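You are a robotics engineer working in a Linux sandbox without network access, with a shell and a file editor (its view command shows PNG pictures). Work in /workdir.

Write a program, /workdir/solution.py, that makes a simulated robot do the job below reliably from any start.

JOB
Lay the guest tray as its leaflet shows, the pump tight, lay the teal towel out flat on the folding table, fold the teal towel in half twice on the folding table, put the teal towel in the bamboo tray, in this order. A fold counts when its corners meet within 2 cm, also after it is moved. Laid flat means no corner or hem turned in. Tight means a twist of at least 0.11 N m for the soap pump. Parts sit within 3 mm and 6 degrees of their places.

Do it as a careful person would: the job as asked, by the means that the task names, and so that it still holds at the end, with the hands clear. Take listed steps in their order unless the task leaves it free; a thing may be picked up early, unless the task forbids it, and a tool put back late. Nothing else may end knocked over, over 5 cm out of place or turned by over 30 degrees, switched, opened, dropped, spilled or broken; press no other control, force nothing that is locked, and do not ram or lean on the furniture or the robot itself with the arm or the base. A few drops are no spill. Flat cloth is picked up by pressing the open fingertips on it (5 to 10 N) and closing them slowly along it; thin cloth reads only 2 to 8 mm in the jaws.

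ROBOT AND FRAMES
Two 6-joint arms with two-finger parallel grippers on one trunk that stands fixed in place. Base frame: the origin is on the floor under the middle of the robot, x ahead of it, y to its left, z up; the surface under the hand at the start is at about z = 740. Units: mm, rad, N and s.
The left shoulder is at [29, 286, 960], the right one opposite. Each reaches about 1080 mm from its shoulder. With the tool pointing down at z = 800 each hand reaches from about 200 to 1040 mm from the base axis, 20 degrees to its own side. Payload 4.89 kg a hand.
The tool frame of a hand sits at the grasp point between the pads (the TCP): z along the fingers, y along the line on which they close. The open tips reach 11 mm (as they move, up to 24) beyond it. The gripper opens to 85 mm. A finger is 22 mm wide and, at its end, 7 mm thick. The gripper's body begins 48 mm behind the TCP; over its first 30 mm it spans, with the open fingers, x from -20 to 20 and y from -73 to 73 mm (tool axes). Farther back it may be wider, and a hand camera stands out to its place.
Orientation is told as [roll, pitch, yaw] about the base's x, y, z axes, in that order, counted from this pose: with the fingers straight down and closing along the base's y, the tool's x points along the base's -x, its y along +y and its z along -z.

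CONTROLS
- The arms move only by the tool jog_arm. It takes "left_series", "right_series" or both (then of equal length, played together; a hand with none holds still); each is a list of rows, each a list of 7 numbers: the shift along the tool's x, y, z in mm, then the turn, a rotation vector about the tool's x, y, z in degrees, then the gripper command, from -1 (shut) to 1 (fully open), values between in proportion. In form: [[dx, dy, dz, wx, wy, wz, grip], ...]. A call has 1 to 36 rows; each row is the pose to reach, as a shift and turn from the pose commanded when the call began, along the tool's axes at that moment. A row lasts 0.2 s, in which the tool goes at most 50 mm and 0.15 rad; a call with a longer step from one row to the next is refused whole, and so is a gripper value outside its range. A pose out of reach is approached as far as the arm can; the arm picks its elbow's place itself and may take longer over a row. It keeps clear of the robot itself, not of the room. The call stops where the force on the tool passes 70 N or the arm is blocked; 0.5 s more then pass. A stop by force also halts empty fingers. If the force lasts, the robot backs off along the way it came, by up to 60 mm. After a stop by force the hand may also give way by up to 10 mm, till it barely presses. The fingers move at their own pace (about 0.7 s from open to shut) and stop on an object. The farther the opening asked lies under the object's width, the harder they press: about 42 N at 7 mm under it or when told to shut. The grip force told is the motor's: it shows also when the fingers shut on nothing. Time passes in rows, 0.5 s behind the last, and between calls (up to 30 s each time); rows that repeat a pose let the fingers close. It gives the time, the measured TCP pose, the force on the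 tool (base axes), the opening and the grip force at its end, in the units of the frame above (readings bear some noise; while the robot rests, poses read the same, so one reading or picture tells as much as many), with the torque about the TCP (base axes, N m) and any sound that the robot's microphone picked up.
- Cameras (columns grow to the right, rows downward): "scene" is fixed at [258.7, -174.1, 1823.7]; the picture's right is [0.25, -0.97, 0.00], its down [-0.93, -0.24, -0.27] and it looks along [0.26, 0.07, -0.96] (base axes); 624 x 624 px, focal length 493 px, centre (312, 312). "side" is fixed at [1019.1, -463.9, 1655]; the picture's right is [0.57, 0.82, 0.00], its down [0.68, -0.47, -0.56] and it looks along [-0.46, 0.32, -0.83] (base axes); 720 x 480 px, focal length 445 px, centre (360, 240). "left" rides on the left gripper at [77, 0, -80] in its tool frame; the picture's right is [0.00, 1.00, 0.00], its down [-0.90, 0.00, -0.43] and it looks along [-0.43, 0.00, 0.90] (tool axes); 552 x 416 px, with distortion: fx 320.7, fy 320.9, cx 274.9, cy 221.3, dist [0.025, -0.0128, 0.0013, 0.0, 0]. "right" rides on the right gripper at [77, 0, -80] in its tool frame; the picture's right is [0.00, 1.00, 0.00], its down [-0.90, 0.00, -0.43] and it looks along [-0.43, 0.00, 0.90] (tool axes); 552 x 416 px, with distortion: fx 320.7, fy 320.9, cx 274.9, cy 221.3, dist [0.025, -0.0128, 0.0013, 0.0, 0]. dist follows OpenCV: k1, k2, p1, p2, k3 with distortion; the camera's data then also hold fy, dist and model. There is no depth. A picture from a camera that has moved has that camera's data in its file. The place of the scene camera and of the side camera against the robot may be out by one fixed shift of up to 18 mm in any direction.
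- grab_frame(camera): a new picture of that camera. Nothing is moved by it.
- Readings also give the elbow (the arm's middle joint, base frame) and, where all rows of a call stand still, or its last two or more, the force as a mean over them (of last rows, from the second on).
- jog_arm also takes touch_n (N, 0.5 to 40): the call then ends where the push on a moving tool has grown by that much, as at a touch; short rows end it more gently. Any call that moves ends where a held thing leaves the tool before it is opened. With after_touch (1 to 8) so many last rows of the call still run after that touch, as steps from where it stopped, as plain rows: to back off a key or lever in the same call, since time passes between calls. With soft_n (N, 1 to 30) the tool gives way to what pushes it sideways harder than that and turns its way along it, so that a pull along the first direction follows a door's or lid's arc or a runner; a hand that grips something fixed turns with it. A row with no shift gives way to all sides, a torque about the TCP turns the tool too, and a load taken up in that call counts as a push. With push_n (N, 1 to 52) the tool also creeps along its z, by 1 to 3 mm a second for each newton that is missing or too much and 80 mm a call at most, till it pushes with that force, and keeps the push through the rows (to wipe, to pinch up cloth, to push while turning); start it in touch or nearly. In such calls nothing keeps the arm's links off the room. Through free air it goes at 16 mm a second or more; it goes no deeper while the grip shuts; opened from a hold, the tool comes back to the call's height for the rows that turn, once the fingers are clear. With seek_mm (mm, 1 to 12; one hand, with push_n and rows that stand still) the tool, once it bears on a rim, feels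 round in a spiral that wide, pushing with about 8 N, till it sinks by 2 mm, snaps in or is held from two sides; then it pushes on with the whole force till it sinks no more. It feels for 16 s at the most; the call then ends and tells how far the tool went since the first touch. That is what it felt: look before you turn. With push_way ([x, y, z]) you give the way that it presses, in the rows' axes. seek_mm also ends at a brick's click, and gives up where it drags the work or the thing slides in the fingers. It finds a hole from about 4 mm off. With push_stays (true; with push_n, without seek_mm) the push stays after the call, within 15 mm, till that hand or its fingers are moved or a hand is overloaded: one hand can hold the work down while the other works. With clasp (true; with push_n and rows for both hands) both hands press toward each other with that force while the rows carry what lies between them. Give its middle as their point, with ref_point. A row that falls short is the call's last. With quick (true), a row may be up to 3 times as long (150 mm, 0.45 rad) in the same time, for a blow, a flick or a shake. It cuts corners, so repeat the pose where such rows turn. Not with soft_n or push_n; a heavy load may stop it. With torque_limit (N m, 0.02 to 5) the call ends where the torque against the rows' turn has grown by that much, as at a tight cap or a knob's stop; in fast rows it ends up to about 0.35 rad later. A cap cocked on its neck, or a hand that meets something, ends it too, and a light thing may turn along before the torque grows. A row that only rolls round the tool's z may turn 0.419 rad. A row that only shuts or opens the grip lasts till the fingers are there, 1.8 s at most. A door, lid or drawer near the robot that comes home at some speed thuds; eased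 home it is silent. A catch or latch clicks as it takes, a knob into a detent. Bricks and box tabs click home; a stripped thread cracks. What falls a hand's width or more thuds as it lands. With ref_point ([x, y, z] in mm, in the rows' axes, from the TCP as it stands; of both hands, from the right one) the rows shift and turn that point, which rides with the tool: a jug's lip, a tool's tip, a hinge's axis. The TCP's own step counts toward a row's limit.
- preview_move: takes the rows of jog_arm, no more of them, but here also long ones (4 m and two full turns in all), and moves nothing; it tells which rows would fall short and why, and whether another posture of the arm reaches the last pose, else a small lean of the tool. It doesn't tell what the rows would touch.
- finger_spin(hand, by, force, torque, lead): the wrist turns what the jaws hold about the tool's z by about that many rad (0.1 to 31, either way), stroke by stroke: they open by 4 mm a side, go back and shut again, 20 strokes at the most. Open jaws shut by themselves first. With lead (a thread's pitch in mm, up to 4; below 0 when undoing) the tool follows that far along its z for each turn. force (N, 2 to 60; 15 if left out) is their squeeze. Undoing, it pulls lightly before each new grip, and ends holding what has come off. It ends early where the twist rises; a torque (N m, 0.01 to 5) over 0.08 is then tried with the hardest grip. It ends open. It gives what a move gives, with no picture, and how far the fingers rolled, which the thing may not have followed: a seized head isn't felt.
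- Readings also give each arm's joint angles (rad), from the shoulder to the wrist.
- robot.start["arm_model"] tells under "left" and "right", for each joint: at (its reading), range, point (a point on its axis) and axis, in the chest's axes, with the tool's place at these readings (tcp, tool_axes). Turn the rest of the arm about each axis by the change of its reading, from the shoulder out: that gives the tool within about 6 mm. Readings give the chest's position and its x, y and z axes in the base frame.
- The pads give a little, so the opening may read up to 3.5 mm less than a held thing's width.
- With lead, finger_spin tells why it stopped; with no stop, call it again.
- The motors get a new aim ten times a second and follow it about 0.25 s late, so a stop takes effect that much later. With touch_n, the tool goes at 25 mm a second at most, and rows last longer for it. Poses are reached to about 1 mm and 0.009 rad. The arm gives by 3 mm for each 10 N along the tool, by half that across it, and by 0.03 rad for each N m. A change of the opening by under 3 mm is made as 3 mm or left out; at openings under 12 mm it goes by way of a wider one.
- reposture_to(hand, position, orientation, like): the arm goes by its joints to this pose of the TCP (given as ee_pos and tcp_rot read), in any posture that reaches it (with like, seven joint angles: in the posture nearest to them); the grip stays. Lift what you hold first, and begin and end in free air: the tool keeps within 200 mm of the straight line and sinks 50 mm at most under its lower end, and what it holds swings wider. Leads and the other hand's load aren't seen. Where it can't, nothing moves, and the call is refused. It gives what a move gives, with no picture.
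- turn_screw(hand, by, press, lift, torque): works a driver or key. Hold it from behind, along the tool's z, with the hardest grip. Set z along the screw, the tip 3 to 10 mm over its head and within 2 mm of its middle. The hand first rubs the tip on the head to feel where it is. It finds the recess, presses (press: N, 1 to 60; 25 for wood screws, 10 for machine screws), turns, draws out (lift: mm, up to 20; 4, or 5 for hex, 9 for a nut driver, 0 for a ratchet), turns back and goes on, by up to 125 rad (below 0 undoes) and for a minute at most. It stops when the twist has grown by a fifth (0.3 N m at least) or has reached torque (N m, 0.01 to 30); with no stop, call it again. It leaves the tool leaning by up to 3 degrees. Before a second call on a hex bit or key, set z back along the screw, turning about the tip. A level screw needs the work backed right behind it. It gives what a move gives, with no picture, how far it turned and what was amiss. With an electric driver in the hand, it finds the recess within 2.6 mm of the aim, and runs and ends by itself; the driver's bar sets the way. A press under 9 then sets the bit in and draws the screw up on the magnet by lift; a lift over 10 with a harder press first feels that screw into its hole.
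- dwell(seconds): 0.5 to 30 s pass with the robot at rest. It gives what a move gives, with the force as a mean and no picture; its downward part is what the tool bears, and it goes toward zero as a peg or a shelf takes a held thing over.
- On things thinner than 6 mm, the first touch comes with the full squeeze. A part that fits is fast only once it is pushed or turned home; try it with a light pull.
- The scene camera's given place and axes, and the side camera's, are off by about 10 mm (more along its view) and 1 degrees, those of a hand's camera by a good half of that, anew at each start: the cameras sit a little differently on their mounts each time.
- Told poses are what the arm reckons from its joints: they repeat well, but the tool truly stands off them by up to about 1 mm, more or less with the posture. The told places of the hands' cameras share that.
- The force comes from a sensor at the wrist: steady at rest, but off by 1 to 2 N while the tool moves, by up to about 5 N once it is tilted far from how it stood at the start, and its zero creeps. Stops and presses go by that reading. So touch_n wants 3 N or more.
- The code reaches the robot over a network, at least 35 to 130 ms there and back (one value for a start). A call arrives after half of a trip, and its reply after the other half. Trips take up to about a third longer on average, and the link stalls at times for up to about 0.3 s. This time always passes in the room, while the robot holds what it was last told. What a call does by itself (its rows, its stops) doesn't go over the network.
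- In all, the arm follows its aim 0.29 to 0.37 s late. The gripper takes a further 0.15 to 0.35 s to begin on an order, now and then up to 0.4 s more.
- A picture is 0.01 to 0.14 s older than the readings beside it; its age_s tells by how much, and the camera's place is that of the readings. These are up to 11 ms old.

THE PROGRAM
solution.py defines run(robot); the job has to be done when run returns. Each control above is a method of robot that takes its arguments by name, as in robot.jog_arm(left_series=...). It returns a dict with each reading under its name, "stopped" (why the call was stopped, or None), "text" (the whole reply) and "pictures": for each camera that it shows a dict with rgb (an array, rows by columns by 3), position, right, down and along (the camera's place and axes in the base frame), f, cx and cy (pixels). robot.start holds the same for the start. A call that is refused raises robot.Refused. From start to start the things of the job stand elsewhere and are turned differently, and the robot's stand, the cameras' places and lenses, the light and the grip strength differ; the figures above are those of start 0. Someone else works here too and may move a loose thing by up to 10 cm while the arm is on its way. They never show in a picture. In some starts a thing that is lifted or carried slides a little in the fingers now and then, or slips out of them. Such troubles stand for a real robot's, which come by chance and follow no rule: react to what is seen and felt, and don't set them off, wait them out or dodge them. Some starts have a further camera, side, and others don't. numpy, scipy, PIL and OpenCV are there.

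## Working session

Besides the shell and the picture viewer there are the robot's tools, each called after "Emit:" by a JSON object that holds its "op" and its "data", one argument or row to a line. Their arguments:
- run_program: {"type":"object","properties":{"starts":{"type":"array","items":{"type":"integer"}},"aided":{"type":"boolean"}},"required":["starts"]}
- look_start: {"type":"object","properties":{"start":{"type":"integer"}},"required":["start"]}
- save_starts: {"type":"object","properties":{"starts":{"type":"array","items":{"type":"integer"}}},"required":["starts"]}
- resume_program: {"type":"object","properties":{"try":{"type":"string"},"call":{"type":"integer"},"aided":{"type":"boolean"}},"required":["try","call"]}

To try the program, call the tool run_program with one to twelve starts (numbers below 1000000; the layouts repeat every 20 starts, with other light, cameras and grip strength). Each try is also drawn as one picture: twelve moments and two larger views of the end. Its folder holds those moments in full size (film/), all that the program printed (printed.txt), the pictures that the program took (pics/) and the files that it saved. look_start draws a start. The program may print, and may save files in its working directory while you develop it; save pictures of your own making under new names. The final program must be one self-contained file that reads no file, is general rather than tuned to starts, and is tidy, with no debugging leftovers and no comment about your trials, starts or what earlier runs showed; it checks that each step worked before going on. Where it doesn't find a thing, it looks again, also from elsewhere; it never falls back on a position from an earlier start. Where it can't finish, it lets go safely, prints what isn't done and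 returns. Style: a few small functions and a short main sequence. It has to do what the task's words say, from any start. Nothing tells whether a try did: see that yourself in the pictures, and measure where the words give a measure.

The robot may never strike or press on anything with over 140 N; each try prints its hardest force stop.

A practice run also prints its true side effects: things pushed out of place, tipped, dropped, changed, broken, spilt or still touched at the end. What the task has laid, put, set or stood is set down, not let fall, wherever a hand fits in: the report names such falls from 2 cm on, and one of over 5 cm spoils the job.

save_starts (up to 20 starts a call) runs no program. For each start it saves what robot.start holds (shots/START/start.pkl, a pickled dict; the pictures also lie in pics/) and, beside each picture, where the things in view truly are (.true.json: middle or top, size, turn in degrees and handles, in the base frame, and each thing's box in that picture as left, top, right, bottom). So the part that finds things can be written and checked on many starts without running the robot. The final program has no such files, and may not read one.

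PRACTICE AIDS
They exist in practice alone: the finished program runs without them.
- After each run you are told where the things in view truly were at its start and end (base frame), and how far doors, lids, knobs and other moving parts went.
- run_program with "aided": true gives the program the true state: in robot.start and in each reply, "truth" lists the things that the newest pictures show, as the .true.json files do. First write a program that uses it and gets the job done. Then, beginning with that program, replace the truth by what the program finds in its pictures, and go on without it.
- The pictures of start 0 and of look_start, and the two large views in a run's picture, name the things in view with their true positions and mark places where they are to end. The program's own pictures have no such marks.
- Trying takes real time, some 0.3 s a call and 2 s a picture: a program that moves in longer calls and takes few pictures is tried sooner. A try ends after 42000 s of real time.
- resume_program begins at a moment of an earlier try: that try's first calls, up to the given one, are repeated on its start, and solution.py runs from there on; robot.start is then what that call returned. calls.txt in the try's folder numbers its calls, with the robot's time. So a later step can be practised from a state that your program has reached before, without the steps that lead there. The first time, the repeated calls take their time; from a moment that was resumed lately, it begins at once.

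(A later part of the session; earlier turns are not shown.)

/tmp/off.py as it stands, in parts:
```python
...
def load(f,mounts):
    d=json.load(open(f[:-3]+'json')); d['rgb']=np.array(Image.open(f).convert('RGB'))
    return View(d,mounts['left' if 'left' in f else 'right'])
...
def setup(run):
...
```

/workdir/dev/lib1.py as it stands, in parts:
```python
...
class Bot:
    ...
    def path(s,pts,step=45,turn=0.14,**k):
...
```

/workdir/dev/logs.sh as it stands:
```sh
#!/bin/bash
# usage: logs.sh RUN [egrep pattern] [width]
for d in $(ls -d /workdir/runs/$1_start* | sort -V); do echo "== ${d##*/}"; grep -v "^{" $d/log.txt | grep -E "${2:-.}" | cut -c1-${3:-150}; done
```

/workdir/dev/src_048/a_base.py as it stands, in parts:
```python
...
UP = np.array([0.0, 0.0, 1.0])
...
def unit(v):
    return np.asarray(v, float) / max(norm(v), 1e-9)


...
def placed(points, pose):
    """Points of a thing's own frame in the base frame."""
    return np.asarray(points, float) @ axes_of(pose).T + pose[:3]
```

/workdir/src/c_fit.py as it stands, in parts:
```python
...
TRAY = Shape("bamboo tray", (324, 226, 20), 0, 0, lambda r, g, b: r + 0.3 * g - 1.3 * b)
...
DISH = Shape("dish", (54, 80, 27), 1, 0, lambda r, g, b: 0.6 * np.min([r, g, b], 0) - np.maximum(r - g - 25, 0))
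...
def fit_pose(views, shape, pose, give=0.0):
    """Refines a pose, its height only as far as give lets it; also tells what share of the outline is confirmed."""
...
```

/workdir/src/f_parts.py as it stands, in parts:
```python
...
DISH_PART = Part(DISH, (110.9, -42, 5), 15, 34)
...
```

Emit:
{"op": "run_program", "data": {
  "starts": [1200,1201,1202,1203,1205,1206,1208,1209,1211,1214,1217,1219],
  "aided": true
}}

```text
start 1200: the program ran to its end; ended at 850 s after 460 calls; force stops 0; side effects: none; picture: runs/052_start1200/film.png
truly, at the start (base frame, mm): bamboo tray middle [556.0, -456.0, 750.0], turned -100.0 degrees; square soap bottle middle [571.0, 256.0, 788.0], turned -95.0 degrees; soap dish middle [483.0, 228.0, 757.0], turned -95.0 degrees; guest soap middle [406.0, 235.0, 755.0], turned -95.0 degrees; soap pump middle [556.0, 187.0, 801.0], turned -95.0 degrees; teal towel middle [594.0, -110.0, 764.0], its own corners [[611.0, -95.0, 743.0], [705.0, -64.0, 754.0], [593.0, -188.0, 782.0], [456.0, -43.0, 743.0]], 24% lying open; folding table top [740.0, -330.0, 740.0], turned -90.0 degrees; bamboo tray top [511.0, -448.0, 745.0], turned -100.0 degrees; soap things tray middle [488.0, 228.0, 773.0], turned -95.0 degrees; guest tray leaflet middle [886.0, -125.0, 873.0], turned -100.0 degrees
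truly, at the end (base frame, mm): bamboo tray middle [557.0, -456.0, 750.0], turned -100.0 degrees; square soap bottle middle [676.0, -416.0, 789.0], turned -100.0 degrees; soap dish middle [659.0, -515.0, 758.0], turned 80.0 degrees; guest soap middle [660.0, -516.0, 778.0], turned -100.0 degrees; soap pump middle [667.0, -415.0, 818.0], turned -99.0 degrees; teal towel middle [586.0, -113.0, 759.0], its own corners [[611.0, -93.0, 743.0], [703.0, -63.0, 753.0], [499.0, -156.0, 743.0], [453.0, -41.0, 743.0]], 26% lying open; folding table top [740.0, -330.0, 740.0], turned -90.0 degrees; bamboo tray top [511.0, -448.0, 745.0], turned -100.0 degrees
Trouble: the fingers met something on their way down
Trouble: the fingers met something on their way down
Trouble: stopped in row 1 (right hand): the held thing left the tool; the commanded pose is now the measured one
Trouble: the fingers met something on their way down

start 1201: the program ran to its end; ended at 800 s after 388 calls; force stops 0; side effects: none; picture: runs/052_start1201/film.png
truly, at the start (base frame, mm): bamboo tray middle [641.0, -248.0, 750.0], turned -90.0 degrees; square soap bottle middle [674.0, 443.0, 788.0], turned -90.0 degrees; soap dish middle [589.0, 408.0, 757.0], turned -90.0 degrees; guest soap middle [512.0, 407.0, 755.0], turned -90.0 degrees; soap pump middle [465.0, 342.0, 769.0], turned 43.0 degrees; teal towel middle [681.0, 30.0, 764.0], its own corners [[700.0, 43.0, 743.0], [793.0, 69.0, 751.0], [671.0, -39.0, 763.0], [541.0, 83.0, 743.0]], 23% lying open; folding table top [840.0, -180.0, 740.0], turned -90.0 degrees; bamboo tray top [595.0, -248.0, 745.0], turned -90.0 degrees; soap things tray middle [594.0, 408.0, 773.0], turned -90.0 degrees
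truly, at the end (base frame, mm): bamboo tray middle [641.0, -249.0, 750.0], turned -90.0 degrees; square soap bottle middle [752.0, -190.0, 789.0], turned -93.0 degrees; soap dish middle [752.0, -292.0, 758.0], turned -91.0 degrees; guest soap middle [752.0, -291.0, 778.0], turned -90.0 degrees; soap pump middle [744.0, -190.0, 818.0], turned -91.0 degrees; teal towel middle [681.0, 30.0, 764.0], its own corners [[700.0, 43.0, 743.0], [793.0, 69.0, 751.0], [671.0, -39.0, 763.0], [541.0, 83.0, 743.0]], 23% lying open; folding table top [840.0, -180.0, 740.0], turned -90.0 degrees; bamboo tray top [595.0, -248.0, 745.0], turned -90.0 degrees
Trouble: stopped in row 3 (left hand): the held thing left the tool; the commanded pose is now the measured one

start 1202: the program ran to its end; ended at 512 s after 290 calls; force stops 0; side effects: none; picture: runs/052_start1202/film.png
truly, at the start (base frame, mm): bamboo tray middle [547.0, -249.0, 750.0], turned -95.0 degrees; square soap bottle middle [566.0, 396.0, 788.0], turned -83.0 degrees; soap dish middle [485.0, 351.0, 757.0], turned -83.0 degrees; guest soap middle [409.0, 342.0, 755.0], turned -83.0 degrees; soap pump middle [566.0, 325.0, 801.0], turned -83.0 degrees; teal towel middle [536.0, 60.0, 761.0], its own corners [[554.0, 64.0, 743.0], [656.0, 66.0, 754.0], [503.0, 94.0, 779.0], [408.0, 151.0, 743.0]], 24% lying open; folding table top [740.0, -230.0, 740.0], turned -90.0 degrees; bamboo tray top [501.0, -245.0, 745.0], turned -95.0 degrees; soap things tray middle [490.0, 351.0, 773.0], turned -83.0 degrees
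truly, at the end (base frame, mm): bamboo tray middle [547.0, -249.0, 750.0], turned -95.0 degrees; square soap bottle middle [663.0, -199.0, 789.0], turned -97.0 degrees; soap dish middle [654.0, -301.0, 758.0], turned -95.0 degrees; guest soap middle [653.0, -301.0, 778.0], turned -95.0 degrees; soap pump middle [655.0, -199.0, 818.0], turned -95.0 degrees; teal towel middle [533.0, 59.0, 759.0], its own corners [[554.0, 64.0, 743.0], [657.0, 61.0, 753.0], [499.0, 100.0, 769.0], [409.0, 155.0, 743.0]], 26% lying open; folding table top [740.0, -230.0, 740.0], turned -90.0 degrees; bamboo tray top [501.0, -245.0, 745.0], turned -95.0 degrees

start 1203: the program ran to its end; ended at 2936 s after 1249 calls; force stops 0; side effects: none; picture: runs/052_start1203/film.png
truly, at the start (base frame, mm): bamboo tray middle [552.0, -538.0, 750.0], turned -103.0 degrees; square soap bottle middle [579.0, 249.0, 788.0], turned -88.0 degrees; soap dish middle [495.0, 211.0, 757.0], turned -88.0 degrees; guest soap middle [418.0, 209.0, 755.0], turned -88.0 degrees; soap pump middle [561.0, 100.0, 751.0], turned -106.0 degrees; teal towel middle [532.0, -57.0, 761.0], its own corners [[549.0, -54.0, 743.0], [646.0, -55.0, 751.0], [513.0, -12.0, 774.0], [406.0, 32.0, 743.0]], 25% lying open; folding table top [740.0, -380.0, 740.0], turned -90.0 degrees; bamboo tray top [507.0, -527.0, 745.0], turned -103.0 degrees; soap things tray middle [500.0, 212.0, 773.0], turned -88.0 degrees
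truly, at the end (base frame, mm): bamboo tray middle [552.0, -538.0, 750.0], turned -103.0 degrees; square soap bottle middle [674.0, -504.0, 789.0], turned -103.0 degrees; soap dish middle [652.0, -604.0, 758.0], turned 77.0 degrees; guest soap middle [651.0, -603.0, 778.0], turned 77.0 degrees; soap pump middle [768.0, -85.0, 752.0], turned -23.0 degrees; teal towel middle [532.0, -57.0, 761.0], its own corners [[549.0, -54.0, 743.0], [646.0, -55.0, 751.0], [513.0, -12.0, 774.0], [406.0, 32.0, 743.0]], 25% lying open; folding table top [740.0, -380.0, 740.0], turned -90.0 degrees; bamboo tray top [507.0, -527.0, 745.0], turned -103.0 degrees
Trouble: stopped in row 16 (left hand): the held thing left the tool; the commanded pose is now the measured one
Trouble: the pump is not to be seen
Trouble: the pump is not to be seen
Trouble: the pump is not to be seen
Trouble: the pump is not to be seen
Trouble: the pump is not to be seen
Trouble: the pump is not to be seen
Trouble: the pump is not to be seen
Trouble: the pump is not to be seen
Trouble: the pump is not to be seen
Trouble: the pump is not to be seen
Trouble: the pump is not to be seen
Trouble: the pump is not to be seen
Trouble: the pump is not to be seen
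Trouble: the pump is not to be seen
Trouble: the pump is not to be seen
Trouble: the fingers met something on their way down

start 1205: the program ran to its end; ended at 551 s after 305 calls; force stops 0; side effects: none; picture: runs/052_start1205/film.png
truly, at the start (base frame, mm): bamboo tray middle [512.0, -409.0, 750.0], turned -72.0 degrees; square soap bottle middle [516.0, 247.0, 788.0], turned -89.0 degrees; soap dish middle [432.0, 211.0, 757.0], turned -89.0 degrees; guest soap middle [355.0, 209.0, 755.0], turned -89.0 degrees; soap pump middle [440.0, 295.0, 752.0], turned -165.0 degrees; teal towel middle [503.0, -156.0, 763.0], its own corners [[525.0, -144.0, 743.0], [618.0, -119.0, 754.0], [506.0, -240.0, 768.0], [369.0, -94.0, 743.0]], 24% lying open; folding table top [690.0, -380.0, 740.0], turned -90.0 degrees; bamboo tray top [469.0, -423.0, 745.0], turned -72.0 degrees; soap things tray middle [437.0, 211.0, 773.0], turned -89.0 degrees; guest tray leaflet middle [879.0, -168.0, 873.0], turned -81.0 degrees
truly, at the end (base frame, mm): bamboo tray middle [513.0, -409.0, 750.0], turned -72.0 degrees; square soap bottle middle [600.0, -317.0, 789.0], turned -74.0 degrees; soap dish middle [631.0, -415.0, 758.0], turned -72.0 degrees; guest soap middle [631.0, -415.0, 778.0], turned -72.0 degrees; soap pump middle [592.0, -320.0, 818.0], turned -75.0 degrees; teal towel middle [496.0, -165.0, 759.0], its own corners [[529.0, -139.0, 743.0], [619.0, -127.0, 752.0], [479.0, -260.0, 743.0], [369.0, -94.0, 743.0]], 30% lying open; folding table top [690.0, -380.0, 740.0], turned -90.0 degrees; bamboo tray top [469.0, -423.0, 745.0], turned -72.0 degrees

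start 1206: the program ran to its end; ended at 632 s after 328 calls; force stops 0; side effects: none; picture: runs/052_start1206/film.png
truly, at the start (base frame, mm): bamboo tray middle [458.0, -281.0, 750.0], turned -67.0 degrees; square soap bottle middle [471.0, 373.0, 788.0], turned -90.0 degrees; soap dish middle [386.0, 338.0, 757.0], turned -90.0 degrees; guest soap middle [309.0, 337.0, 755.0], turned -90.0 degrees; soap pump middle [463.0, 303.0, 801.0], turned -90.0 degrees; teal towel middle [455.0, 84.0, 761.0], its own corners [[472.0, 89.0, 743.0], [575.0, 89.0, 754.0], [423.0, 119.0, 780.0], [326.0, 177.0, 743.0]], 24% lying open; folding table top [640.0, -230.0, 740.0], turned -90.0 degrees; bamboo tray top [416.0, -299.0, 745.0], turned -67.0 degrees; soap things tray middle [391.0, 338.0, 773.0], turned -90.0 degrees; guest tray leaflet middle [772.0, -28.0, 873.0], turned -91.0 degrees
truly, at the end (base frame, mm): bamboo tray middle [460.0, -281.0, 750.0], turned -67.0 degrees; square soap bottle middle [539.0, -182.0, 789.0], turned -69.0 degrees; soap dish middle [578.0, -276.0, 758.0], turned -67.0 degrees; guest soap middle [578.0, -276.0, 778.0], turned -67.0 degrees; soap pump middle [531.0, -186.0, 818.0], turned -66.0 degrees; teal towel middle [455.0, 84.0, 761.0], its own corners [[472.0, 89.0, 743.0], [575.0, 89.0, 754.0], [423.0, 118.0, 778.0], [326.0, 177.0, 743.0]], 24% lying open; folding table top [640.0, -230.0, 740.0], turned -90.0 degrees; bamboo tray top [417.0, -299.0, 745.0], turned -67.0 degrees
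Trouble: stopped in row 4 (right hand): the held thing left the tool; the commanded pose is now the measured one

start 1208: the program ran to its end; ended at 775 s after 418 calls; force stops 0; side effects: none; picture: runs/052_start1208/film.png
truly, at the start (base frame, mm): bamboo tray middle [500.0, -418.0, 750.0], turned -87.0 degrees; square soap bottle middle [523.0, 293.0, 788.0], turned -90.0 degrees; soap dish middle [439.0, 257.0, 757.0], turned -90.0 degrees; guest soap middle [362.0, 257.0, 755.0], turned -90.0 degrees; soap pump middle [515.0, 223.0, 801.0], turned -90.0 degrees; teal towel middle [530.0, -85.0, 763.0], its own corners [[549.0, -71.0, 743.0], [642.0, -44.0, 753.0], [559.0, -159.0, 787.0], [394.0, -13.0, 743.0]], 23% lying open; folding table top [690.0, -330.0, 740.0], turned -90.0 degrees; bamboo tray top [454.0, -420.0, 745.0], turned -87.0 degrees; guest tray leaflet middle [855.0, -139.0, 873.0], turned -99.0 degrees; soap things tray middle [444.0, 257.0, 773.0], turned -90.0 degrees
truly, at the end (base frame, mm): bamboo tray middle [500.0, -418.0, 750.0], turned -87.0 degrees; square soap bottle middle [607.0, -352.0, 789.0], turned -89.0 degrees; soap dish middle [613.0, -454.0, 758.0], turned -87.0 degrees; guest soap middle [613.0, -453.0, 778.0], turned 93.0 degrees; soap pump middle [599.0, -352.0, 818.0], turned -88.0 degrees; teal towel middle [530.0, -85.0, 763.0], its own corners [[549.0, -71.0, 743.0], [642.0, -44.0, 753.0], [559.0, -159.0, 787.0], [394.0, -13.0, 743.0]], 23% lying open; folding table top [690.0, -330.0, 740.0], turned -90.0 degrees; bamboo tray top [454.0, -420.0, 745.0], turned -87.0 degrees

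start 1209: the program ran to its end; ended at 1053 s after 580 calls; force stops 0; side effects: none; picture: runs/052_start1209/film.png
truly, at the start (base frame, mm): bamboo tray middle [488.0, -331.0, 750.0], turned -79.0 degrees; square soap bottle middle [525.0, 402.0, 788.0], turned -93.0 degrees; soap dish middle [439.0, 372.0, 757.0], turned -93.0 degrees; guest soap middle [362.0, 375.0, 755.0], turned -93.0 degrees; soap pump middle [496.0, 294.0, 771.0], turned -126.0 degrees; teal towel middle [495.0, 67.0, 762.0], its own corners [[514.0, 72.0, 743.0], [614.0, 75.0, 754.0], [448.0, 101.0, 784.0], [375.0, 160.0, 743.0]], 23% lying open; folding table top [690.0, -230.0, 740.0], turned -90.0 degrees; bamboo tray top [443.0, -339.0, 745.0], turned -79.0 degrees; soap things tray middle [444.0, 371.0, 773.0], turned -93.0 degrees; guest tray leaflet middle [846.0, -35.0, 873.0], turned -86.0 degrees
truly, at the end (base frame, mm): bamboo tray middle [489.0, -332.0, 750.0], turned -80.0 degrees; square soap bottle middle [587.0, -253.0, 789.0], turned -81.0 degrees; soap dish middle [605.0, -353.0, 758.0], turned -80.0 degrees; guest soap middle [606.0, -353.0, 783.0], turned -80.0 degrees; soap pump middle [578.0, -254.0, 818.0], turned -83.0 degrees; teal towel middle [492.0, 67.0, 761.0], its own corners [[515.0, 73.0, 743.0], [614.0, 74.0, 750.0], [438.0, 99.0, 782.0], [375.0, 162.0, 743.0]], 24% lying open; folding table top [690.0, -230.0, 740.0], turned -90.0 degrees; bamboo tray top [444.0, -340.0, 745.0], turned -80.0 degrees
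Trouble: the soap does not sit in its place
Trouble: the soap does not sit in its place
Trouble: the soap does not sit in its place
Trouble: the soap does not sit in its place
Trouble: the soap does not sit in its place
Trouble: stopped in row 4 (right hand): the held thing left the tool; the commanded pose is now the measured one

start 1211: the program ran to its end; ended at 485 s after 258 calls; force stops 0; side effects: none; picture: runs/052_start1211/film.png
truly, at the start (base frame, mm): bamboo tray middle [501.0, -410.0, 750.0], turned -71.0 degrees; square soap bottle middle [535.0, 210.0, 788.0], turned -96.0 degrees; soap dish middle [447.0, 185.0, 757.0], turned -96.0 degrees; guest soap middle [370.0, 193.0, 755.0], turned -96.0 degrees; soap pump middle [519.0, 142.0, 801.0], turned -96.0 degrees; teal towel middle [495.0, -97.0, 761.0], its own corners [[513.0, -93.0, 743.0], [615.0, -90.0, 754.0], [463.0, -63.0, 778.0], [368.0, -5.0, 743.0]], 24% lying open; folding table top [690.0, -380.0, 740.0], turned -90.0 degrees; bamboo tray top [457.0, -425.0, 745.0], turned -71.0 degrees; soap things tray middle [452.0, 184.0, 773.0], turned -96.0 degrees; guest tray leaflet middle [847.0, -173.0, 873.0], turned -90.0 degrees
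truly, at the end (base frame, mm): bamboo tray middle [500.0, -410.0, 750.0], turned -71.0 degrees; square soap bottle middle [586.0, -318.0, 789.0], turned -73.0 degrees; soap dish middle [618.0, -414.0, 758.0], turned -71.0 degrees; guest soap middle [618.0, -414.0, 778.0], turned -71.0 degrees; soap pump middle [578.0, -320.0, 818.0], turned -74.0 degrees; teal towel middle [495.0, -97.0, 761.0], its own corners [[513.0, -93.0, 743.0], [615.0, -90.0, 754.0], [463.0, -63.0, 778.0], [368.0, -5.0, 743.0]], 24% lying open; folding table top [690.0, -380.0, 740.0], turned -90.0 degrees; bamboo tray top [457.0, -425.0, 745.0], turned -71.0 degrees

start 1214: the program ran to its end; ended at 1332 s after 701 calls; force stops 0; side effects: none; picture: runs/052_start1214/film.png
truly, at the start (base frame, mm): bamboo tray middle [565.0, -374.0, 750.0], turned -109.0 degrees; square soap bottle middle [586.0, 375.0, 788.0], turned -89.0 degrees; soap dish middle [501.0, 339.0, 757.0], turned -89.0 degrees; guest soap middle [424.0, 338.0, 755.0], turned -89.0 degrees; soap pump middle [524.0, 271.0, 764.0], turned 84.0 degrees; teal towel middle [568.0, -29.0, 761.0], its own corners [[586.0, -24.0, 743.0], [686.0, -4.0, 754.0], [533.0, 1.0, 778.0], [428.0, 43.0, 743.0]], 24% lying open; folding table top [740.0, -280.0, 740.0], turned -90.0 degrees; bamboo tray top [522.0, -359.0, 745.0], turned -109.0 degrees; soap things tray middle [506.0, 339.0, 773.0], turned -89.0 degrees; guest tray leaflet middle [925.0, -87.0, 873.0], turned -93.0 degrees
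truly, at the end (base frame, mm): bamboo tray middle [566.0, -374.0, 750.0], turned -110.0 degrees; square soap bottle middle [690.0, -355.0, 789.0], turned -112.0 degrees; soap dish middle [656.0, -451.0, 758.0], turned 70.0 degrees; guest soap middle [656.0, -452.0, 778.0], turned 70.0 degrees; soap pump middle [682.0, -352.0, 818.0], turned -110.0 degrees; teal towel middle [568.0, -29.0, 761.0], its own corners [[586.0, -24.0, 743.0], [686.0, -4.0, 754.0], [533.0, 1.0, 778.0], [428.0, 43.0, 743.0]], 24% lying open; folding table top [740.0, -280.0, 740.0], turned -90.0 degrees; bamboo tray top [522.0, -359.0, 745.0], turned -110.0 degrees

start 1217: the program ran to its end; ended at 660 s after 350 calls; force stops 0; side effects: none; picture: runs/052_start1217/film.png
truly, at the start (base frame, mm): bamboo tray middle [515.0, -355.0, 750.0], turned -99.0 degrees; square soap bottle middle [528.0, 334.0, 788.0], turned -100.0 degrees; soap dish middle [438.0, 313.0, 757.0], turned -100.0 degrees; guest soap middle [362.0, 326.0, 755.0], turned -100.0 degrees; soap pump middle [381.0, 243.0, 768.0], turned 128.0 degrees; teal towel middle [506.0, -14.0, 765.0], its own corners [[528.0, -1.0, 743.0], [625.0, 20.0, 755.0], [526.0, -94.0, 785.0], [372.0, 50.0, 743.0]], 23% lying open; folding table top [690.0, -280.0, 740.0], turned -90.0 degrees; bamboo tray top [470.0, -348.0, 745.0], turned -99.0 degrees; soap things tray middle [443.0, 312.0, 773.0], turned -100.0 degrees
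truly, at the end (base frame, mm): bamboo tray middle [515.0, -353.0, 750.0], turned -99.0 degrees; square soap bottle middle [634.0, -310.0, 789.0], turned -99.0 degrees; soap dish middle [618.0, -412.0, 758.0], turned 81.0 degrees; guest soap middle [618.0, -411.0, 778.0], turned -99.0 degrees; soap pump middle [625.0, -308.0, 818.0], turned -103.0 degrees; teal towel middle [506.0, -14.0, 765.0], its own corners [[528.0, -1.0, 743.0], [625.0, 20.0, 755.0], [526.0, -94.0, 785.0], [372.0, 50.0, 743.0]], 23% lying open; folding table top [690.0, -280.0, 740.0], turned -90.0 degrees; bamboo tray top [470.0, -346.0, 745.0], turned -99.0 degrees
Trouble: stopped in row 10 (right hand): the held thing left the tool; the commanded pose is now the measured one

start 1219: the program ran to its end; ended at 655 s after 290 calls; force stops 0; side effects: none; picture: runs/052_start1219/film.png
truly, at the start (base frame, mm): bamboo tray middle [551.0, -213.0, 750.0], turned -85.0 degrees; square soap bottle middle [567.0, 448.0, 788.0], turned -88.0 degrees; soap dish middle [484.0, 410.0, 757.0], turned -88.0 degrees; guest soap middle [407.0, 407.0, 755.0], turned -88.0 degrees; soap pump middle [542.0, 305.0, 751.0], turned -101.0 degrees; teal towel middle [599.0, 98.0, 764.0], its own corners [[618.0, 108.0, 743.0], [713.0, 125.0, 752.0], [582.0, 28.0, 769.0], [469.0, 178.0, 743.0]], 24% lying open; folding table top [740.0, -180.0, 740.0], turned -90.0 degrees; bamboo tray top [505.0, -217.0, 745.0], turned -85.0 degrees; soap things tray middle [489.0, 410.0, 773.0], turned -88.0 degrees; guest tray leaflet middle [872.0, 30.0, 873.0], turned -88.0 degrees
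truly, at the end (base frame, mm): bamboo tray middle [551.0, -213.0, 750.0], turned -85.0 degrees; square soap bottle middle [657.0, -145.0, 789.0], turned -87.0 degrees; soap dish middle [665.0, -246.0, 758.0], turned -85.0 degrees; guest soap middle [665.0, -246.0, 778.0], turned 94.0 degrees; soap pump middle [648.0, -145.0, 818.0], turned -84.0 degrees; teal towel middle [598.0, 98.0, 762.0], its own corners [[619.0, 108.0, 743.0], [713.0, 126.0, 751.0], [580.0, 27.0, 763.0], [469.0, 181.0, 743.0]], 25% lying open; folding table top [740.0, -180.0, 740.0], turned -90.0 degrees; bamboo tray top [505.0, -217.0, 745.0], turned -85.0 degrees
```

```bash
cd /workdir; dev/logs.sh 052 "leant|blocked|END|FAILED|UPSET|aside|truth" 130 | cut -c1-110 | awk '{$1=$1};1' | head -150
```

```text
== 052_start1200
504.9 UPSET dish 3 right
truth soap dish [558.0, -40.0, 757.0] yaw 262.0 tilt 8 [740.0, 774.0]
611.6 UPSET soap 2 right
truth guest soap [597.0, -391.0, 763.0] yaw -31.0 tilt 13 [745.0, 782.0]
798.8 aside right False soap [522.0, 52.0]
850.1 END []
== 052_start1201
95.2 aside left False bottle [606.0, 208.0]
157.8 aside left False bottle [602.0, 208.0]
636.5 UPSET dish 1 left
647.0 aside left True dish [602.0, 208.0]
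truth soap dish [598.0, 190.0, 753.0] yaw -16.0 tilt 0 [740.0, 767.0]
729.9 UPSET soap 0 left
740.7 aside left True soap [602.0, 208.0]
truth guest soap [599.0, 196.0, 751.0] yaw -16.0 tilt 0 [740.0, 762.0]
800.1 END []
== 052_start1202
305.8 UPSET dish 3 right
truth soap dish [631.0, -75.0, 753.0] yaw -47.0 tilt 0 [740.0, 767.0]
415.0 UPSET soap 2 right
truth guest soap [409.0, 342.0, 755.0] yaw 7.0 tilt 0 [744.0, 766.0]
511.5 END []
== 052_start1203
85.1 aside right False bottle [486.0, -260.0]
205.9 aside left False pump [486.0, -260.0]
2693.1 FAILED pump
2718.8 UPSET dish 3 right
truth soap dish [575.0, -195.0, 753.0] yaw 171.0 tilt 0 [740.0, 767.0]
2822.7 UPSET soap 0 right
2837.3 aside right True soap [458.0, -284.0]
truth guest soap [457.0, -273.0, 751.0] yaw 180.0 tilt 0 [740.0, 762.0]
2935.9 END []
== 052_start1205
335.4 UPSET dish 2 right
truth soap dish [558.0, -90.0, 761.0] yaw 14.0 tilt 12 [740.0, 782.0]
400.5 aside right False dish [442.0, 16.0]
470.1 UPSET soap 2 right
truth guest soap [414.0, 67.0, 751.0] yaw -48.0 tilt 0 [740.0, 762.0]
550.8 END []
== 052_start1206
334.6 UPSET dish 0 right
346.1 aside right True dish [354.0, -104.0]
truth soap dish [349.0, -94.0, 753.0] yaw -65.0 tilt 0 [740.0, 767.0]
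438.7 UPSET soap 1 right
450.7 aside right True soap [354.0, -104.0]
truth guest soap [365.0, -128.0, 759.0] yaw -65.0 tilt 90 [740.0, 778.0]
575.0 aside right True soap [386.0, 212.0]
632.1 END []
== 052_start1208
82.2 aside right False bottle [478.0, 76.0]
566.5 UPSET dish 0 right
577.2 aside right True dish [462.0, 80.0]
truth soap dish [454.0, 88.0, 753.0] yaw -40.0 tilt 0 [740.0, 767.0]
650.1 UPSET soap 0 right
661.8 aside right True soap [462.0, 80.0]
truth guest soap [482.0, 64.0, 759.0] yaw -40.0 tilt 90 [740.0, 778.0]
725.0 aside right True soap [462.0, 80.0]
774.6 END []
== 052_start1209
373.2 UPSET dish 2 right
truth soap dish [516.0, -27.0, 767.0] yaw -81.0 tilt 90 [740.0, 794.0]
449.8 aside right True dish [406.0, -124.0]
518.4 UPSET soap 2 right
truth guest soap [426.0, 204.0, 751.0] yaw -59.0 tilt 0 [740.0, 762.0]
704.1 aside right False soap [422.0, -104.0]
869.2 aside right False soap [422.0, -104.0]
967.0 aside right False soap [426.0, -104.0]
1053.0 END []
== 052_start1211
308.0 UPSET dish 1 left
319.0 aside left True dish [398.0, -216.0]
truth soap dish [382.0, -223.0, 753.0] yaw -67.0 tilt 0 [740.0, 767.0]
403.2 UPSET soap 2 right
truth guest soap [370.0, 193.0, 755.0] yaw -6.0 tilt 0 [744.0, 766.0]
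485.4 END []
== 052_start1214
83.3 aside left False bottle [630.0, 144.0]
213.2 aside left False pump [630.0, 144.0]
1161.7 UPSET dish 0 right
1174.1 aside right True dish [494.0, 152.0]
truth soap dish [479.0, 162.0, 753.0] yaw 236.0 tilt 0 [740.0, 767.0]
1259.4 UPSET soap 1 right
1272.2 aside right True soap [494.0, 152.0]
truth guest soap [485.0, 159.0, 751.0] yaw 236.0 tilt 0 [740.0, 762.0]
1332.5 END []
== 052_start1217
387.4 UPSET dish 2 right
truth soap dish [579.0, -220.0, 753.0] yaw 261.0 tilt 0 [740.0, 767.0]
546.7 UPSET soap 0 right
557.9 aside right True soap [434.0, 140.0]
truth guest soap [457.0, 125.0, 759.0] yaw -32.0 tilt 90 [740.0, 778.0]
612.0 aside right True soap [434.0, 140.0]
660.2 END []
== 052_start1219
201.4 aside left False pump [462.0, 8.0]
450.1 UPSET dish 1 left
460.9 aside left True dish [462.0, 8.0]
truth soap dish [450.0, -7.0, 753.0] yaw -40.0 tilt 0 [740.0, 767.0]
538.0 UPSET soap 0 left
549.4 aside left True soap [462.0, 8.0]
truth guest soap [479.0, 28.0, 759.0] yaw 50.0 tilt 90 [740.0, 778.0]
608.6 aside right True soap [418.0, -40.0]
654.8 END []
```

```bash
cd /workdir; grep -v "^{" runs/052_start1209/log.txt | sed -n '/UPSET soap/,$p' | grep -v " tray " | cut -c1-170; echo; grep -v "^{" runs/052_start1203/log.txt | sed -n '/done bottle/,$p' | head -40 | cut -c1-170
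```

```text
 518.4 UPSET soap 2 right
 522.8   ! heard: thud
 526.0 dropped at [434.5, 160.0, 930.5]
 538.3 done upset soap
   truth guest soap [426.0, 204.0, 751.0] yaw -59.0 tilt 0 [740.0, 762.0]
 556.8 locate soap right (38, 64, 22) [425.28, 202.82, 741.75, -1.03] 1.0
 579.3 inserted soap [-0.29, -0.35, 7.2]
 597.8 seated soap [-0.0, -0.2, 4.36, 0.79] 0.77
 597.8 trouble lay_part Trouble('the soap does not sit in its place') 
 623.1 locate soap right (38, 64, 22) [605.92, -353.88, 771.96, 0.2] 0.83
 640.4 inserted soap [0.33, 0.44, 5.2]
 658.5 seated soap [0.2, 0.04, 4.65, 0.13] 0.76
 658.5 trouble lay_part Trouble('the soap does not sit in its place') 
 683.8 locate soap right (38, 64, 22) [606.11, -353.52, 772.01, 0.19] 0.83
 704.1 aside right False soap [422.0, -104.0]
 708.6 locate soap right (38, 64, 22) [421.87, -105.35, 741.1, 0.2] 1.0
 732.7 inserted soap [-0.14, -0.27, 6.7]
 751.3 seated soap [-0.02, -0.4, 4.83, 0.22] 0.77
 751.3 trouble lay_part Trouble('the soap does not sit in its place') 
 776.4 locate soap right (38, 64, 22) [605.89, -354.11, 771.52, 0.19] 0.83
 802.9 inserted soap [0.24, -0.12, 4.8]
 821.1 seated soap [0.38, -0.06, 4.91, 0.6] 0.77
 821.1 trouble lay_part Trouble('the soap does not sit in its place') 
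 846.5 locate soap right (38, 64, 22) [606.57, -354.02, 772.34, 0.2] 0.83
 869.2 aside right False soap [422.0, -104.0]
 876.5 locate soap right (38, 64, 22) [418.31, -84.73, 741.53, 0.2] 1.0
 900.8 inserted soap [-0.13, 0.74, 6.2]
 919.0 seated soap [-0.26, 0.22, 4.95, 0.48] 0.76
 919.0 trouble lay_part Trouble('the soap does not sit in its place') 
 944.3 locate soap right (38, 64, 22) [605.95, -353.7, 772.4, 0.2] 0.83
 967.0 aside right False soap [426.0, -104.0]
 971.5 locate soap right (38, 64, 22) [446.86, -100.93, 741.94, 0.2] 1.0
 984.3 trouble lay_part Trouble('stopped in row 4 (right hand): the held thing left the tool; the commanded pose is now the measured one') 
1012.3 locate soap right (38, 64, 22) [450.75, -98.19, 740.83, 0.02] 0.95
1031.6 inserted soap [0.25, -0.46, 6.1]
1050.0 seated soap [0.46, -0.15, 3.96, -0.24] 0.66
1050.0 done soap
1053.0 END []

 127.1 done bottle
 140.5 standing [574.59, 183.69, 754.0] [0.37, 0.93, 0.0] 0.37
 140.5 lying [609.99, 94.34, 753.18] [-0.95, 0.28, 0.09] 0.92
 166.5 close [608.36, 95.0, 755.79] [-0.96, 0.27, -0.0] 0.96
 185.9 lying grip 58 True 4.27
 192.4 lying grip 30 False 14.46
 205.9 aside left False pump [486.0, -260.0]
 224.1 standing [445.08, -254.95, 754.0] [0.97, -0.24, -0.0] 0.24
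 224.1 lying [517.06, -266.42, 750.15] [-0.93, 0.16, 0.32] 0.92
 253.2 close [515.67, -265.31, 755.75] [-0.99, 0.17, -0.02] 0.96
 272.5 lying grip 58 False 13.28
 278.7   ! heard: thud
 278.7 trouble mount_pump Trouble('stopped in row 16 (left hand): the held thing left the tool; the commanded pose is now the measured one') 
 304.2 standing [724.99, -111.06, 754.0] [-0.39, -0.92, 0.0] 0.29
 304.2 lying [632.34, -44.03, 748.41] [-0.68, -0.45, 0.59] 0.21
 320.4 standing [743.43, -106.5, 754.0] [0.26, 0.97, 0.0] 0.32
 320.4 lying [632.7, -41.77, 745.37] [-0.65, -0.46, 0.61] 0.22
 336.6 standing [305.85, -172.47, 754.0] [-0.6, 0.8, 0.0] 0.22
 336.6 lying [351.25, -285.17, 764.6] [-0.02, 0.98, -0.18] 0.11
 352.7 standing [672.82, -504.82, 754.0] [-0.79, -0.62, 0.0] 0.45
 352.7 lying [646.67, -646.38, 759.41] [-1.0, 0.06, -0.07] 0.07
 369.0 standing [419.69, -444.33, 754.0] [0.99, 0.12, 0.0] 0.24
 369.0 lying [374.35, -603.38, 745.81] [0.2, 0.91, 0.36] 0.17
 388.9 standing [585.22, 173.17, 754.0] [0.92, -0.39, -0.0] 0.31
 388.9 lying [563.51, -71.85, 752.72] [0.19, 0.89, 0.42] 0.2
 405.3 standing [558.54, 171.85, 754.0] [-0.91, -0.41, 0.0] 0.31
 405.3 lying [572.76, -1.84, 773.89] [0.02, -1.0, 0.03] 0.21
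 421.6 standing [596.26, 474.43, 754.0] [0.91, 0.41, 0.0] 0.26
 421.6 lying [725.66, 442.16, 822.81] [-0.82, -0.09, -0.56] 0.15
 437.8 standing [418.14, 474.56, 754.0] [-0.93, 0.37, 0.0] 0.27
 437.8 lying [567.27, 492.17, 818.65] [0.74, -0.15, -0.66] 0.18
 437.8 trouble mount_pump Trouble('the pump is not to be seen') 
 466.2 standing [725.11, -110.7, 754.0] [-0.39, -0.92, 0.0] 0.3
 466.2 lying [635.59, -43.53, 748.35] [-0.7, -0.43, 0.58] 0.26
 482.6 standing [744.12, -105.81, 754.0] [0.26, 0.97, 0.0] 0.32
 482.6 lying [632.28, -41.69, 745.68] [-0.64, -0.47, 0.6] 0.19
 498.7 standing [334.18, -172.7, 754.0] [0.62, -0.79, -0.0] 0.21
 498.7 lying [351.99, -286.96, 766.94] [-0.03, 0.97, -0.23] 0.12
 515.2 standing [671.9, -504.31, 754.0] [-0.77, -0.64, 0.0] 0.45
 515.2 lying [645.78, -645.23, 762.51] [-0.99, 0.04, -0.14] 0.07
```

View /workdir/runs/052_start1203/film.png

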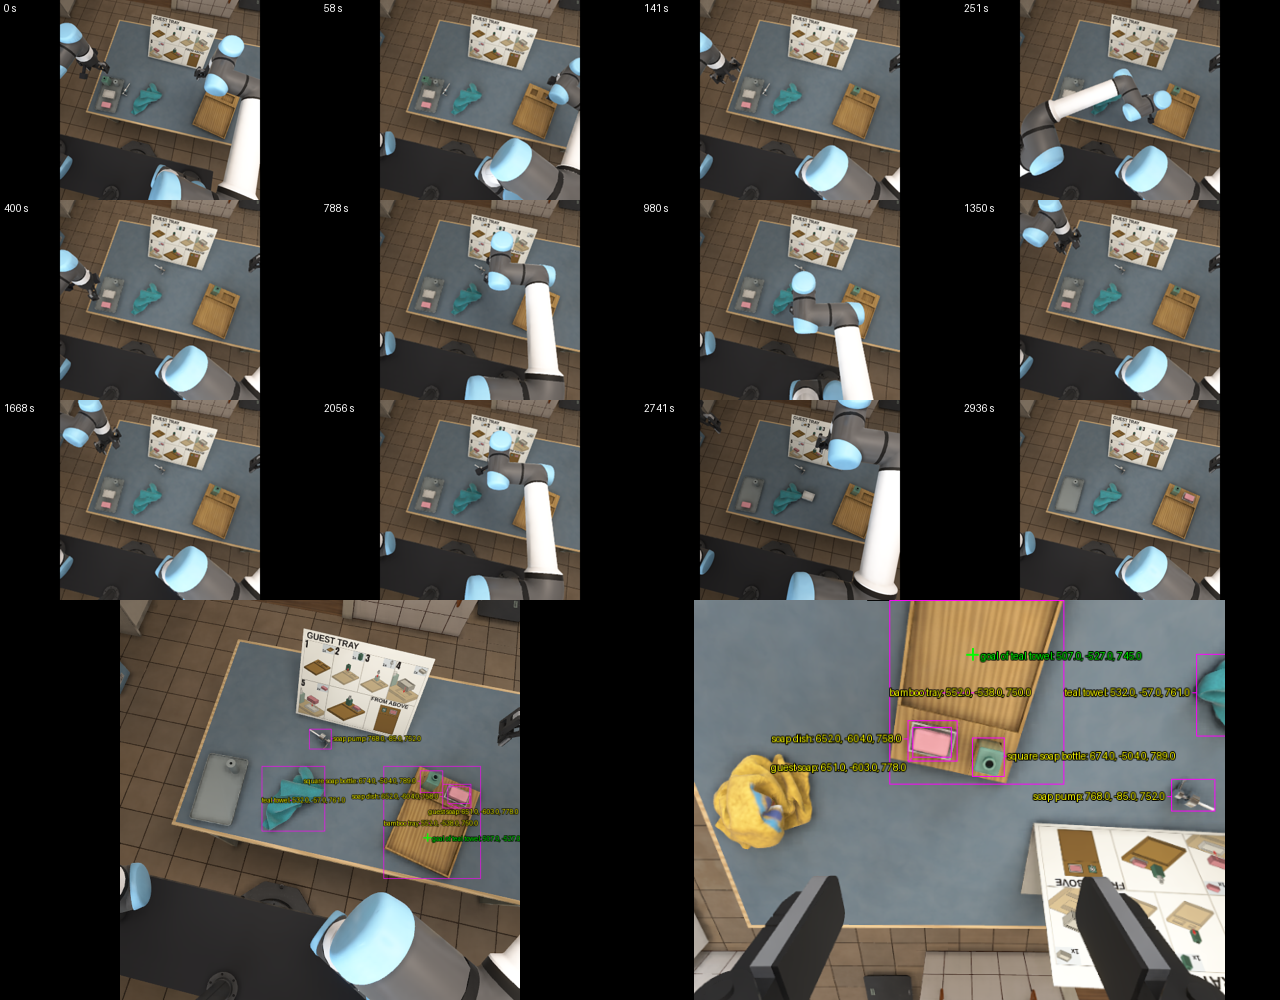

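```bash
cd /workdir; grep -v "^{" runs/052_start1209/log.txt | sed -n '/UPSET dish/,/UPSET soap/p' | grep -v " tray " | cut -c1-170; ls runs/052_start1209/pics | sed -n 1,8p; python3 - <<'E'
import json,glob,os
from PIL import Image, ImageDraw
fs=[f for f in sorted(glob.glob('/workdir/runs/052_start1209/pics/*.png')) if 'scene' not in f and 'side' not in f]
idx=[i for i,f in enumerate(fs) if 250<=int(os.path.basename(f)[:3])<=345]
print([os.path.basename(fs[i])[:5] for i in idx])
W=Image.new('RGB',(6*276,4*208))
for k,i in enumerate(idx[:24]):
    f=fs[i]; im=Image.open(f).convert('RGB').crop((138,50,414,258)); ImageDraw.Draw(im).text((2,2),os.path.basename(f),fill=(255,255,0)); W.paste(im,((k%6)*276,(k//6)*208))
W.save('/tmp/m.png')
E
sed -n 55,140p src/c_pump.py
```

```text
 373.2 UPSET dish 2 right
 379.6   ! heard: thud
 382.4 dropped at [537.6, -60.4, 929.9]
 393.7 done upset dish
   truth soap dish [516.0, -27.0, 767.0] yaw -81.0 tilt 90 [740.0, 794.0]
 411.2 locate dish right (27, 80, 54) [515.86, -28.06, 739.57, -1.4, 0.0, 0.01] 0.94
 449.8 aside right True dish [406.0, -124.0]
 456.3 locate dish right (54, 80, 27) [412.85, -138.87, 740.38, -1.16] 1.0
 474.2 inserted dish [-0.33, 0.13, 21.7]
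 478.9 sought [-0.93, 0.53, 7.1] stopped in row 3 (right hand): it sank and bears again, or is held from two sides; the commanded pose is now the measured one
 497.3 seated dish [-1.07, -0.35, -0.28, 0.16] 1.0
 497.3 done dish
 502.1   ! right hand out of reach, approached as far as the arm can: row 19 (row 19: the arm would meet the other arm; short by 6.0 mm and 0.0 rad)
 504.1 locate soap right (38, 64, 22) [363.99, 373.65, 744.88, -0.04] 1.0
 518.4 UPSET soap 2 right
000_left.json
000_left.png
000_right.json
000_right.png
000_scene.json
000_scene.png
000_side.json
000_side.png
['251_r', '253_r', '269_r', '271_r', '285_r', '288_r', '290_r', '292_r', '294_r', '296_r', '314_l', '315_r', '317_l', '318_r', '322_r', '324_r', '326_r', '328_r']
    """Maximises a score of many guesses at once by sampling round the best ones."""
    random, centre, spread = np.random.default_rng(0), np.array(start, float), np.array(spread, float)
    for _ in range(rounds):
        guesses = centre + spread * random.standard_normal((600, len(centre)))
        best = guesses[np.argsort(score(guesses))[-25:]]
        centre, spread = best.mean(0), 0.7 * best.std(0) + 0.3 * spread
    return centre, score(centre[None])[0]


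def table_grid(middle, half, step):
    span = np.arange(-half, half + 1, step)
    return np.stack(np.meshgrid(span + middle[0], span + middle[1], indexing="ij"), -1).astype(float)


def peaks(score, window, count):
    rows, columns = np.nonzero(score == ndimage.maximum_filter(score, window))
    return [(rows[k], columns[k]) for k in np.argsort(-score[rows, columns])[:count]]


def tube_ends(view, middle, limit):
    """The pixels of both ends of whatever looks most like the white tube round middle."""
    grid = table_grid(middle, 240, 1.5)
    pixels = view.project(np.insert(grid, 2, TABLE + 25, axis=2))
    white, clear = view.sample(whiteness(view), pixels), view.sample(view.clear, pixels) * (grid[..., 0] < limit)
    angles, scores = np.arange(32) * np.pi / 16, []
    for angle in angles:
        def moved(image, ahead, aside):
            way = (ahead * heading(angle) + aside * across(heading(angle))) / 1.5
            return cv2.warpAffine(image, np.c_[np.eye(2), -way[::-1]], image.shape[::-1])
        ridge = np.clip(white - np.maximum(moved(white, 0, 6), moved(white, 0, -6)), -0.1, 0.35) * clear
        scores.append(sum(moved(ridge, ahead, 0) for ahead in range(3, 44, 5))
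                      + 2 * np.clip(moved(white, 3, 0) - moved(white, -4, 0), -0.1, 0.35) * clear)
    scores = np.array(scores)
    ends = [[at(grid[i, j] + length * heading(angles[scores[:, i, j].argmax()]), TABLE + 25) for length in (0, 50)]
            for i, j in peaks(scores.max(0), 21, 6)]
    return view.project(np.array(ends + [pair[::-1] for pair in ends]))


def tube_guesses(view, ends):
    """The ways in which a tube can lie so that the picture shows it between these two pixels."""
    guesses = []
    for low, high in product(range(3, 70, 4), range(12, 50, 6)):
        tip = view.on_level(ends[0], TABLE + low)
        axis = unit(view.on_level(ends[1], TABLE + high) - tip)
        guesses.append(np.r_[tip, bearing(axis), np.arcsin(axis[2])])
    return np.array(guesses)


def find_spout(views, tip, axis, near=(0, 0, 0)):
    """The way in which the spout points, within 45 degrees of near if that is given."""
    angles, first = np.radians(np.arange(360))[:, None, None], unit(np.cross(axis, [1, 0, 0.01]))
    spokes = np.cos(angles) * first + np.sin(angles) * np.cross(axis, first)
    out, strength = np.arange(13, 32, 2)[:, None], np.zeros((3, 360))
    for view in views:
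        slope, sides = slopes(view), np.cross(spokes, tip + SPOUT * axis - view.frame()[0])
        sides /= norm(sides, axis=2, keepdims=True)
        for row, side in product(range(3), (-2.5, 2.5)):
            points = tip + (SPOUT + 1.5 * (row - 1) - 0.3 * (out - 13)) * axis + spokes * out + side * sides
            strength[row] += edge_strength(view, slope, points, sides).mean(1)
    strength = ndimage.gaussian_filter1d(strength, 2, mode="wrap").max(0)
    return spokes[np.argmax(strength * (spokes[:, 0] @ near >= 0.7 * norm(near))), 0]


def lying_pump(views, middle, limit):
    """The pump if it lies near middle, no farther ahead than limit, with a score from 0 to 1."""
    maps = [(view, whiteness(view), slopes(view)) for view in views]

    def score(guesses):
        heights = guesses[:, 2:3] + np.sin(guesses[:, 4:]) * (0, 61, 88) - TABLE
        senseless = np.maximum((1, 13, 6) - heights, heights - (90, 50, 60)).clip(0).sum(1)
        senseless += (guesses[:, 0] - limit).clip(0)
        return np.mean([lying_score(*each, guesses) for each in maps], 0) - senseless / 15

    groups = [tube_guesses(view, ends) for view in views for ends in tube_ends(view, middle, limit)]
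    found = [climb(score, group[score(group).argmax()], (4, 4, 6, 0.08, 0.12), 2) for group in groups]
    found = [climb(score, guess, (3, 3, 5, 0.06, 0.12)) for guess, _ in sorted(found, key=lambda pair: -pair[1])[:4]]
    best, value = max(found, key=lambda pair: pair[1])
    tip, axis = best[:3], direction(*best[3:])
    return Pump(tip, axis, find_spout(views, tip, axis)), value


def standing_pump(views, middle, foot, half):
    """The pump if it stands near middle with its tip at the height foot, with a score from 0 to 1."""
    maps = [slopes(view) for view in views]
    outward = direction(np.arange(16) * np.pi / 8, np.zeros(16))
    rings = np.concatenate([outward * radius + UP * (foot + height) for radius, height in PUMP_RINGS])
```

View /tmp/m.png

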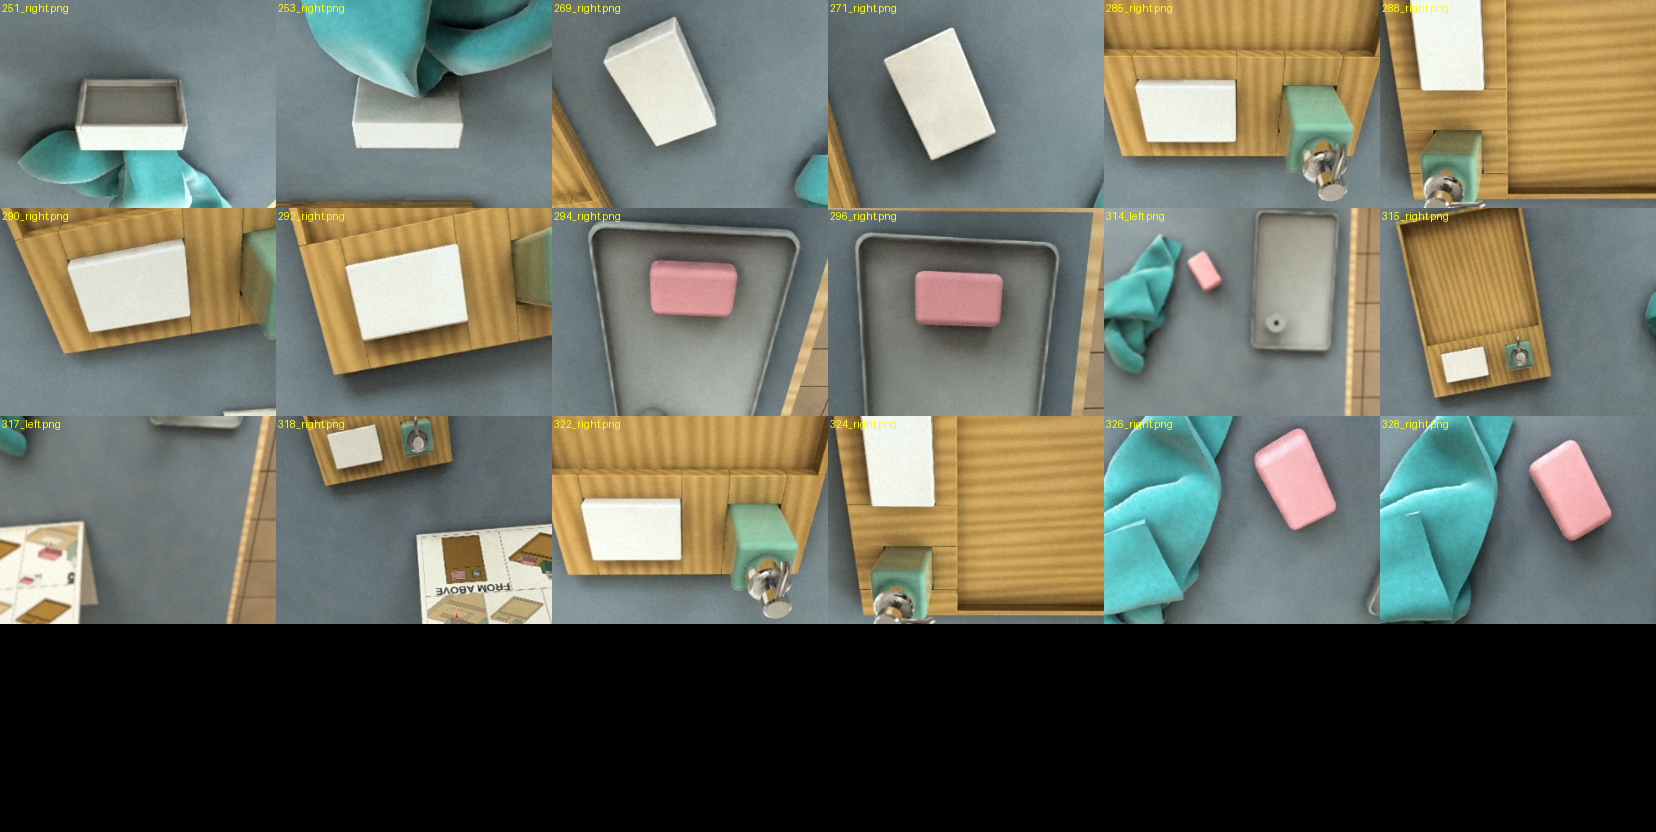

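```bash
cd /workdir; nproc; cat > /tmp/t3.py <<'E'
exec(open('/tmp/off.py').read())
import pickle
from multiprocessing import Pool
def job(run):
    out=[]
    try: rig,P,keys=setup(run)
    except Exception as e: return [(run,'setup failed')]
    spots=[rig.places[DISH.name], np.r_[placed(DISH_PART.place,rig.places[TRAY.name]),rig.places[TRAY.name][3]]]
    if run=='052_start1209': spots.append(np.array([412.85,-138.87,740.4,-1.16]))
    keys=keys[14:]; seen=[0,0,0]
    for a,b in zip(keys,keys[1:]):
        if P[a][-8:]!=P[b][-8:]: continue
        d=[json.load(open(P[k][:-3]+'json')) for k in (a,b)]
        for n,s in enumerate(spots):
            t=s[:3]+UP*27
            ok=all(abs(norm(t-x['position'])-245)<35 and np.dot(unit(t-x['position']),x['along'])>0.95 for x in d)
            if ok and not seen[n]:
                vs=[load(P[k],rig.mount) for k in (b,a)]
                shape=DISH if n!=1 else DISH._replace(size=(54,80,12)); g=s+[0,0,15*(n==1),0]
                pose,share=fit_pose(vs,shape,g,1); pose[2]-=15*(n==1)
                if share>0.7:
                    seen[n]=1; out.append((run,n,P[a][-8:-4],pose,share,[(v.told,v.mount.copy(),v.focal,v.centre,np.uint8(v.rgb)) for v in vs]))
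    return out
runs=[os.path.basename(r) for r in sorted(glob.glob('/workdir/runs/04[03678]_*')+glob.glob('/workdir/runs/052_*'))]
with Pool(4) as p: res=sum(p.map(job,runs),[])
print(len(runs),len(res),[r for r in res if len(r)==2]); pickle.dump([r for r in res if len(r)>2],open('/tmp/dish.pkl','wb'))
E
OMP_NUM_THREADS=1 timeout 560 python3 /tmp/t3.py
```

```text
2
70 136 [('043_start172', 'setup failed'), ('043_start4', 'setup failed')]
```

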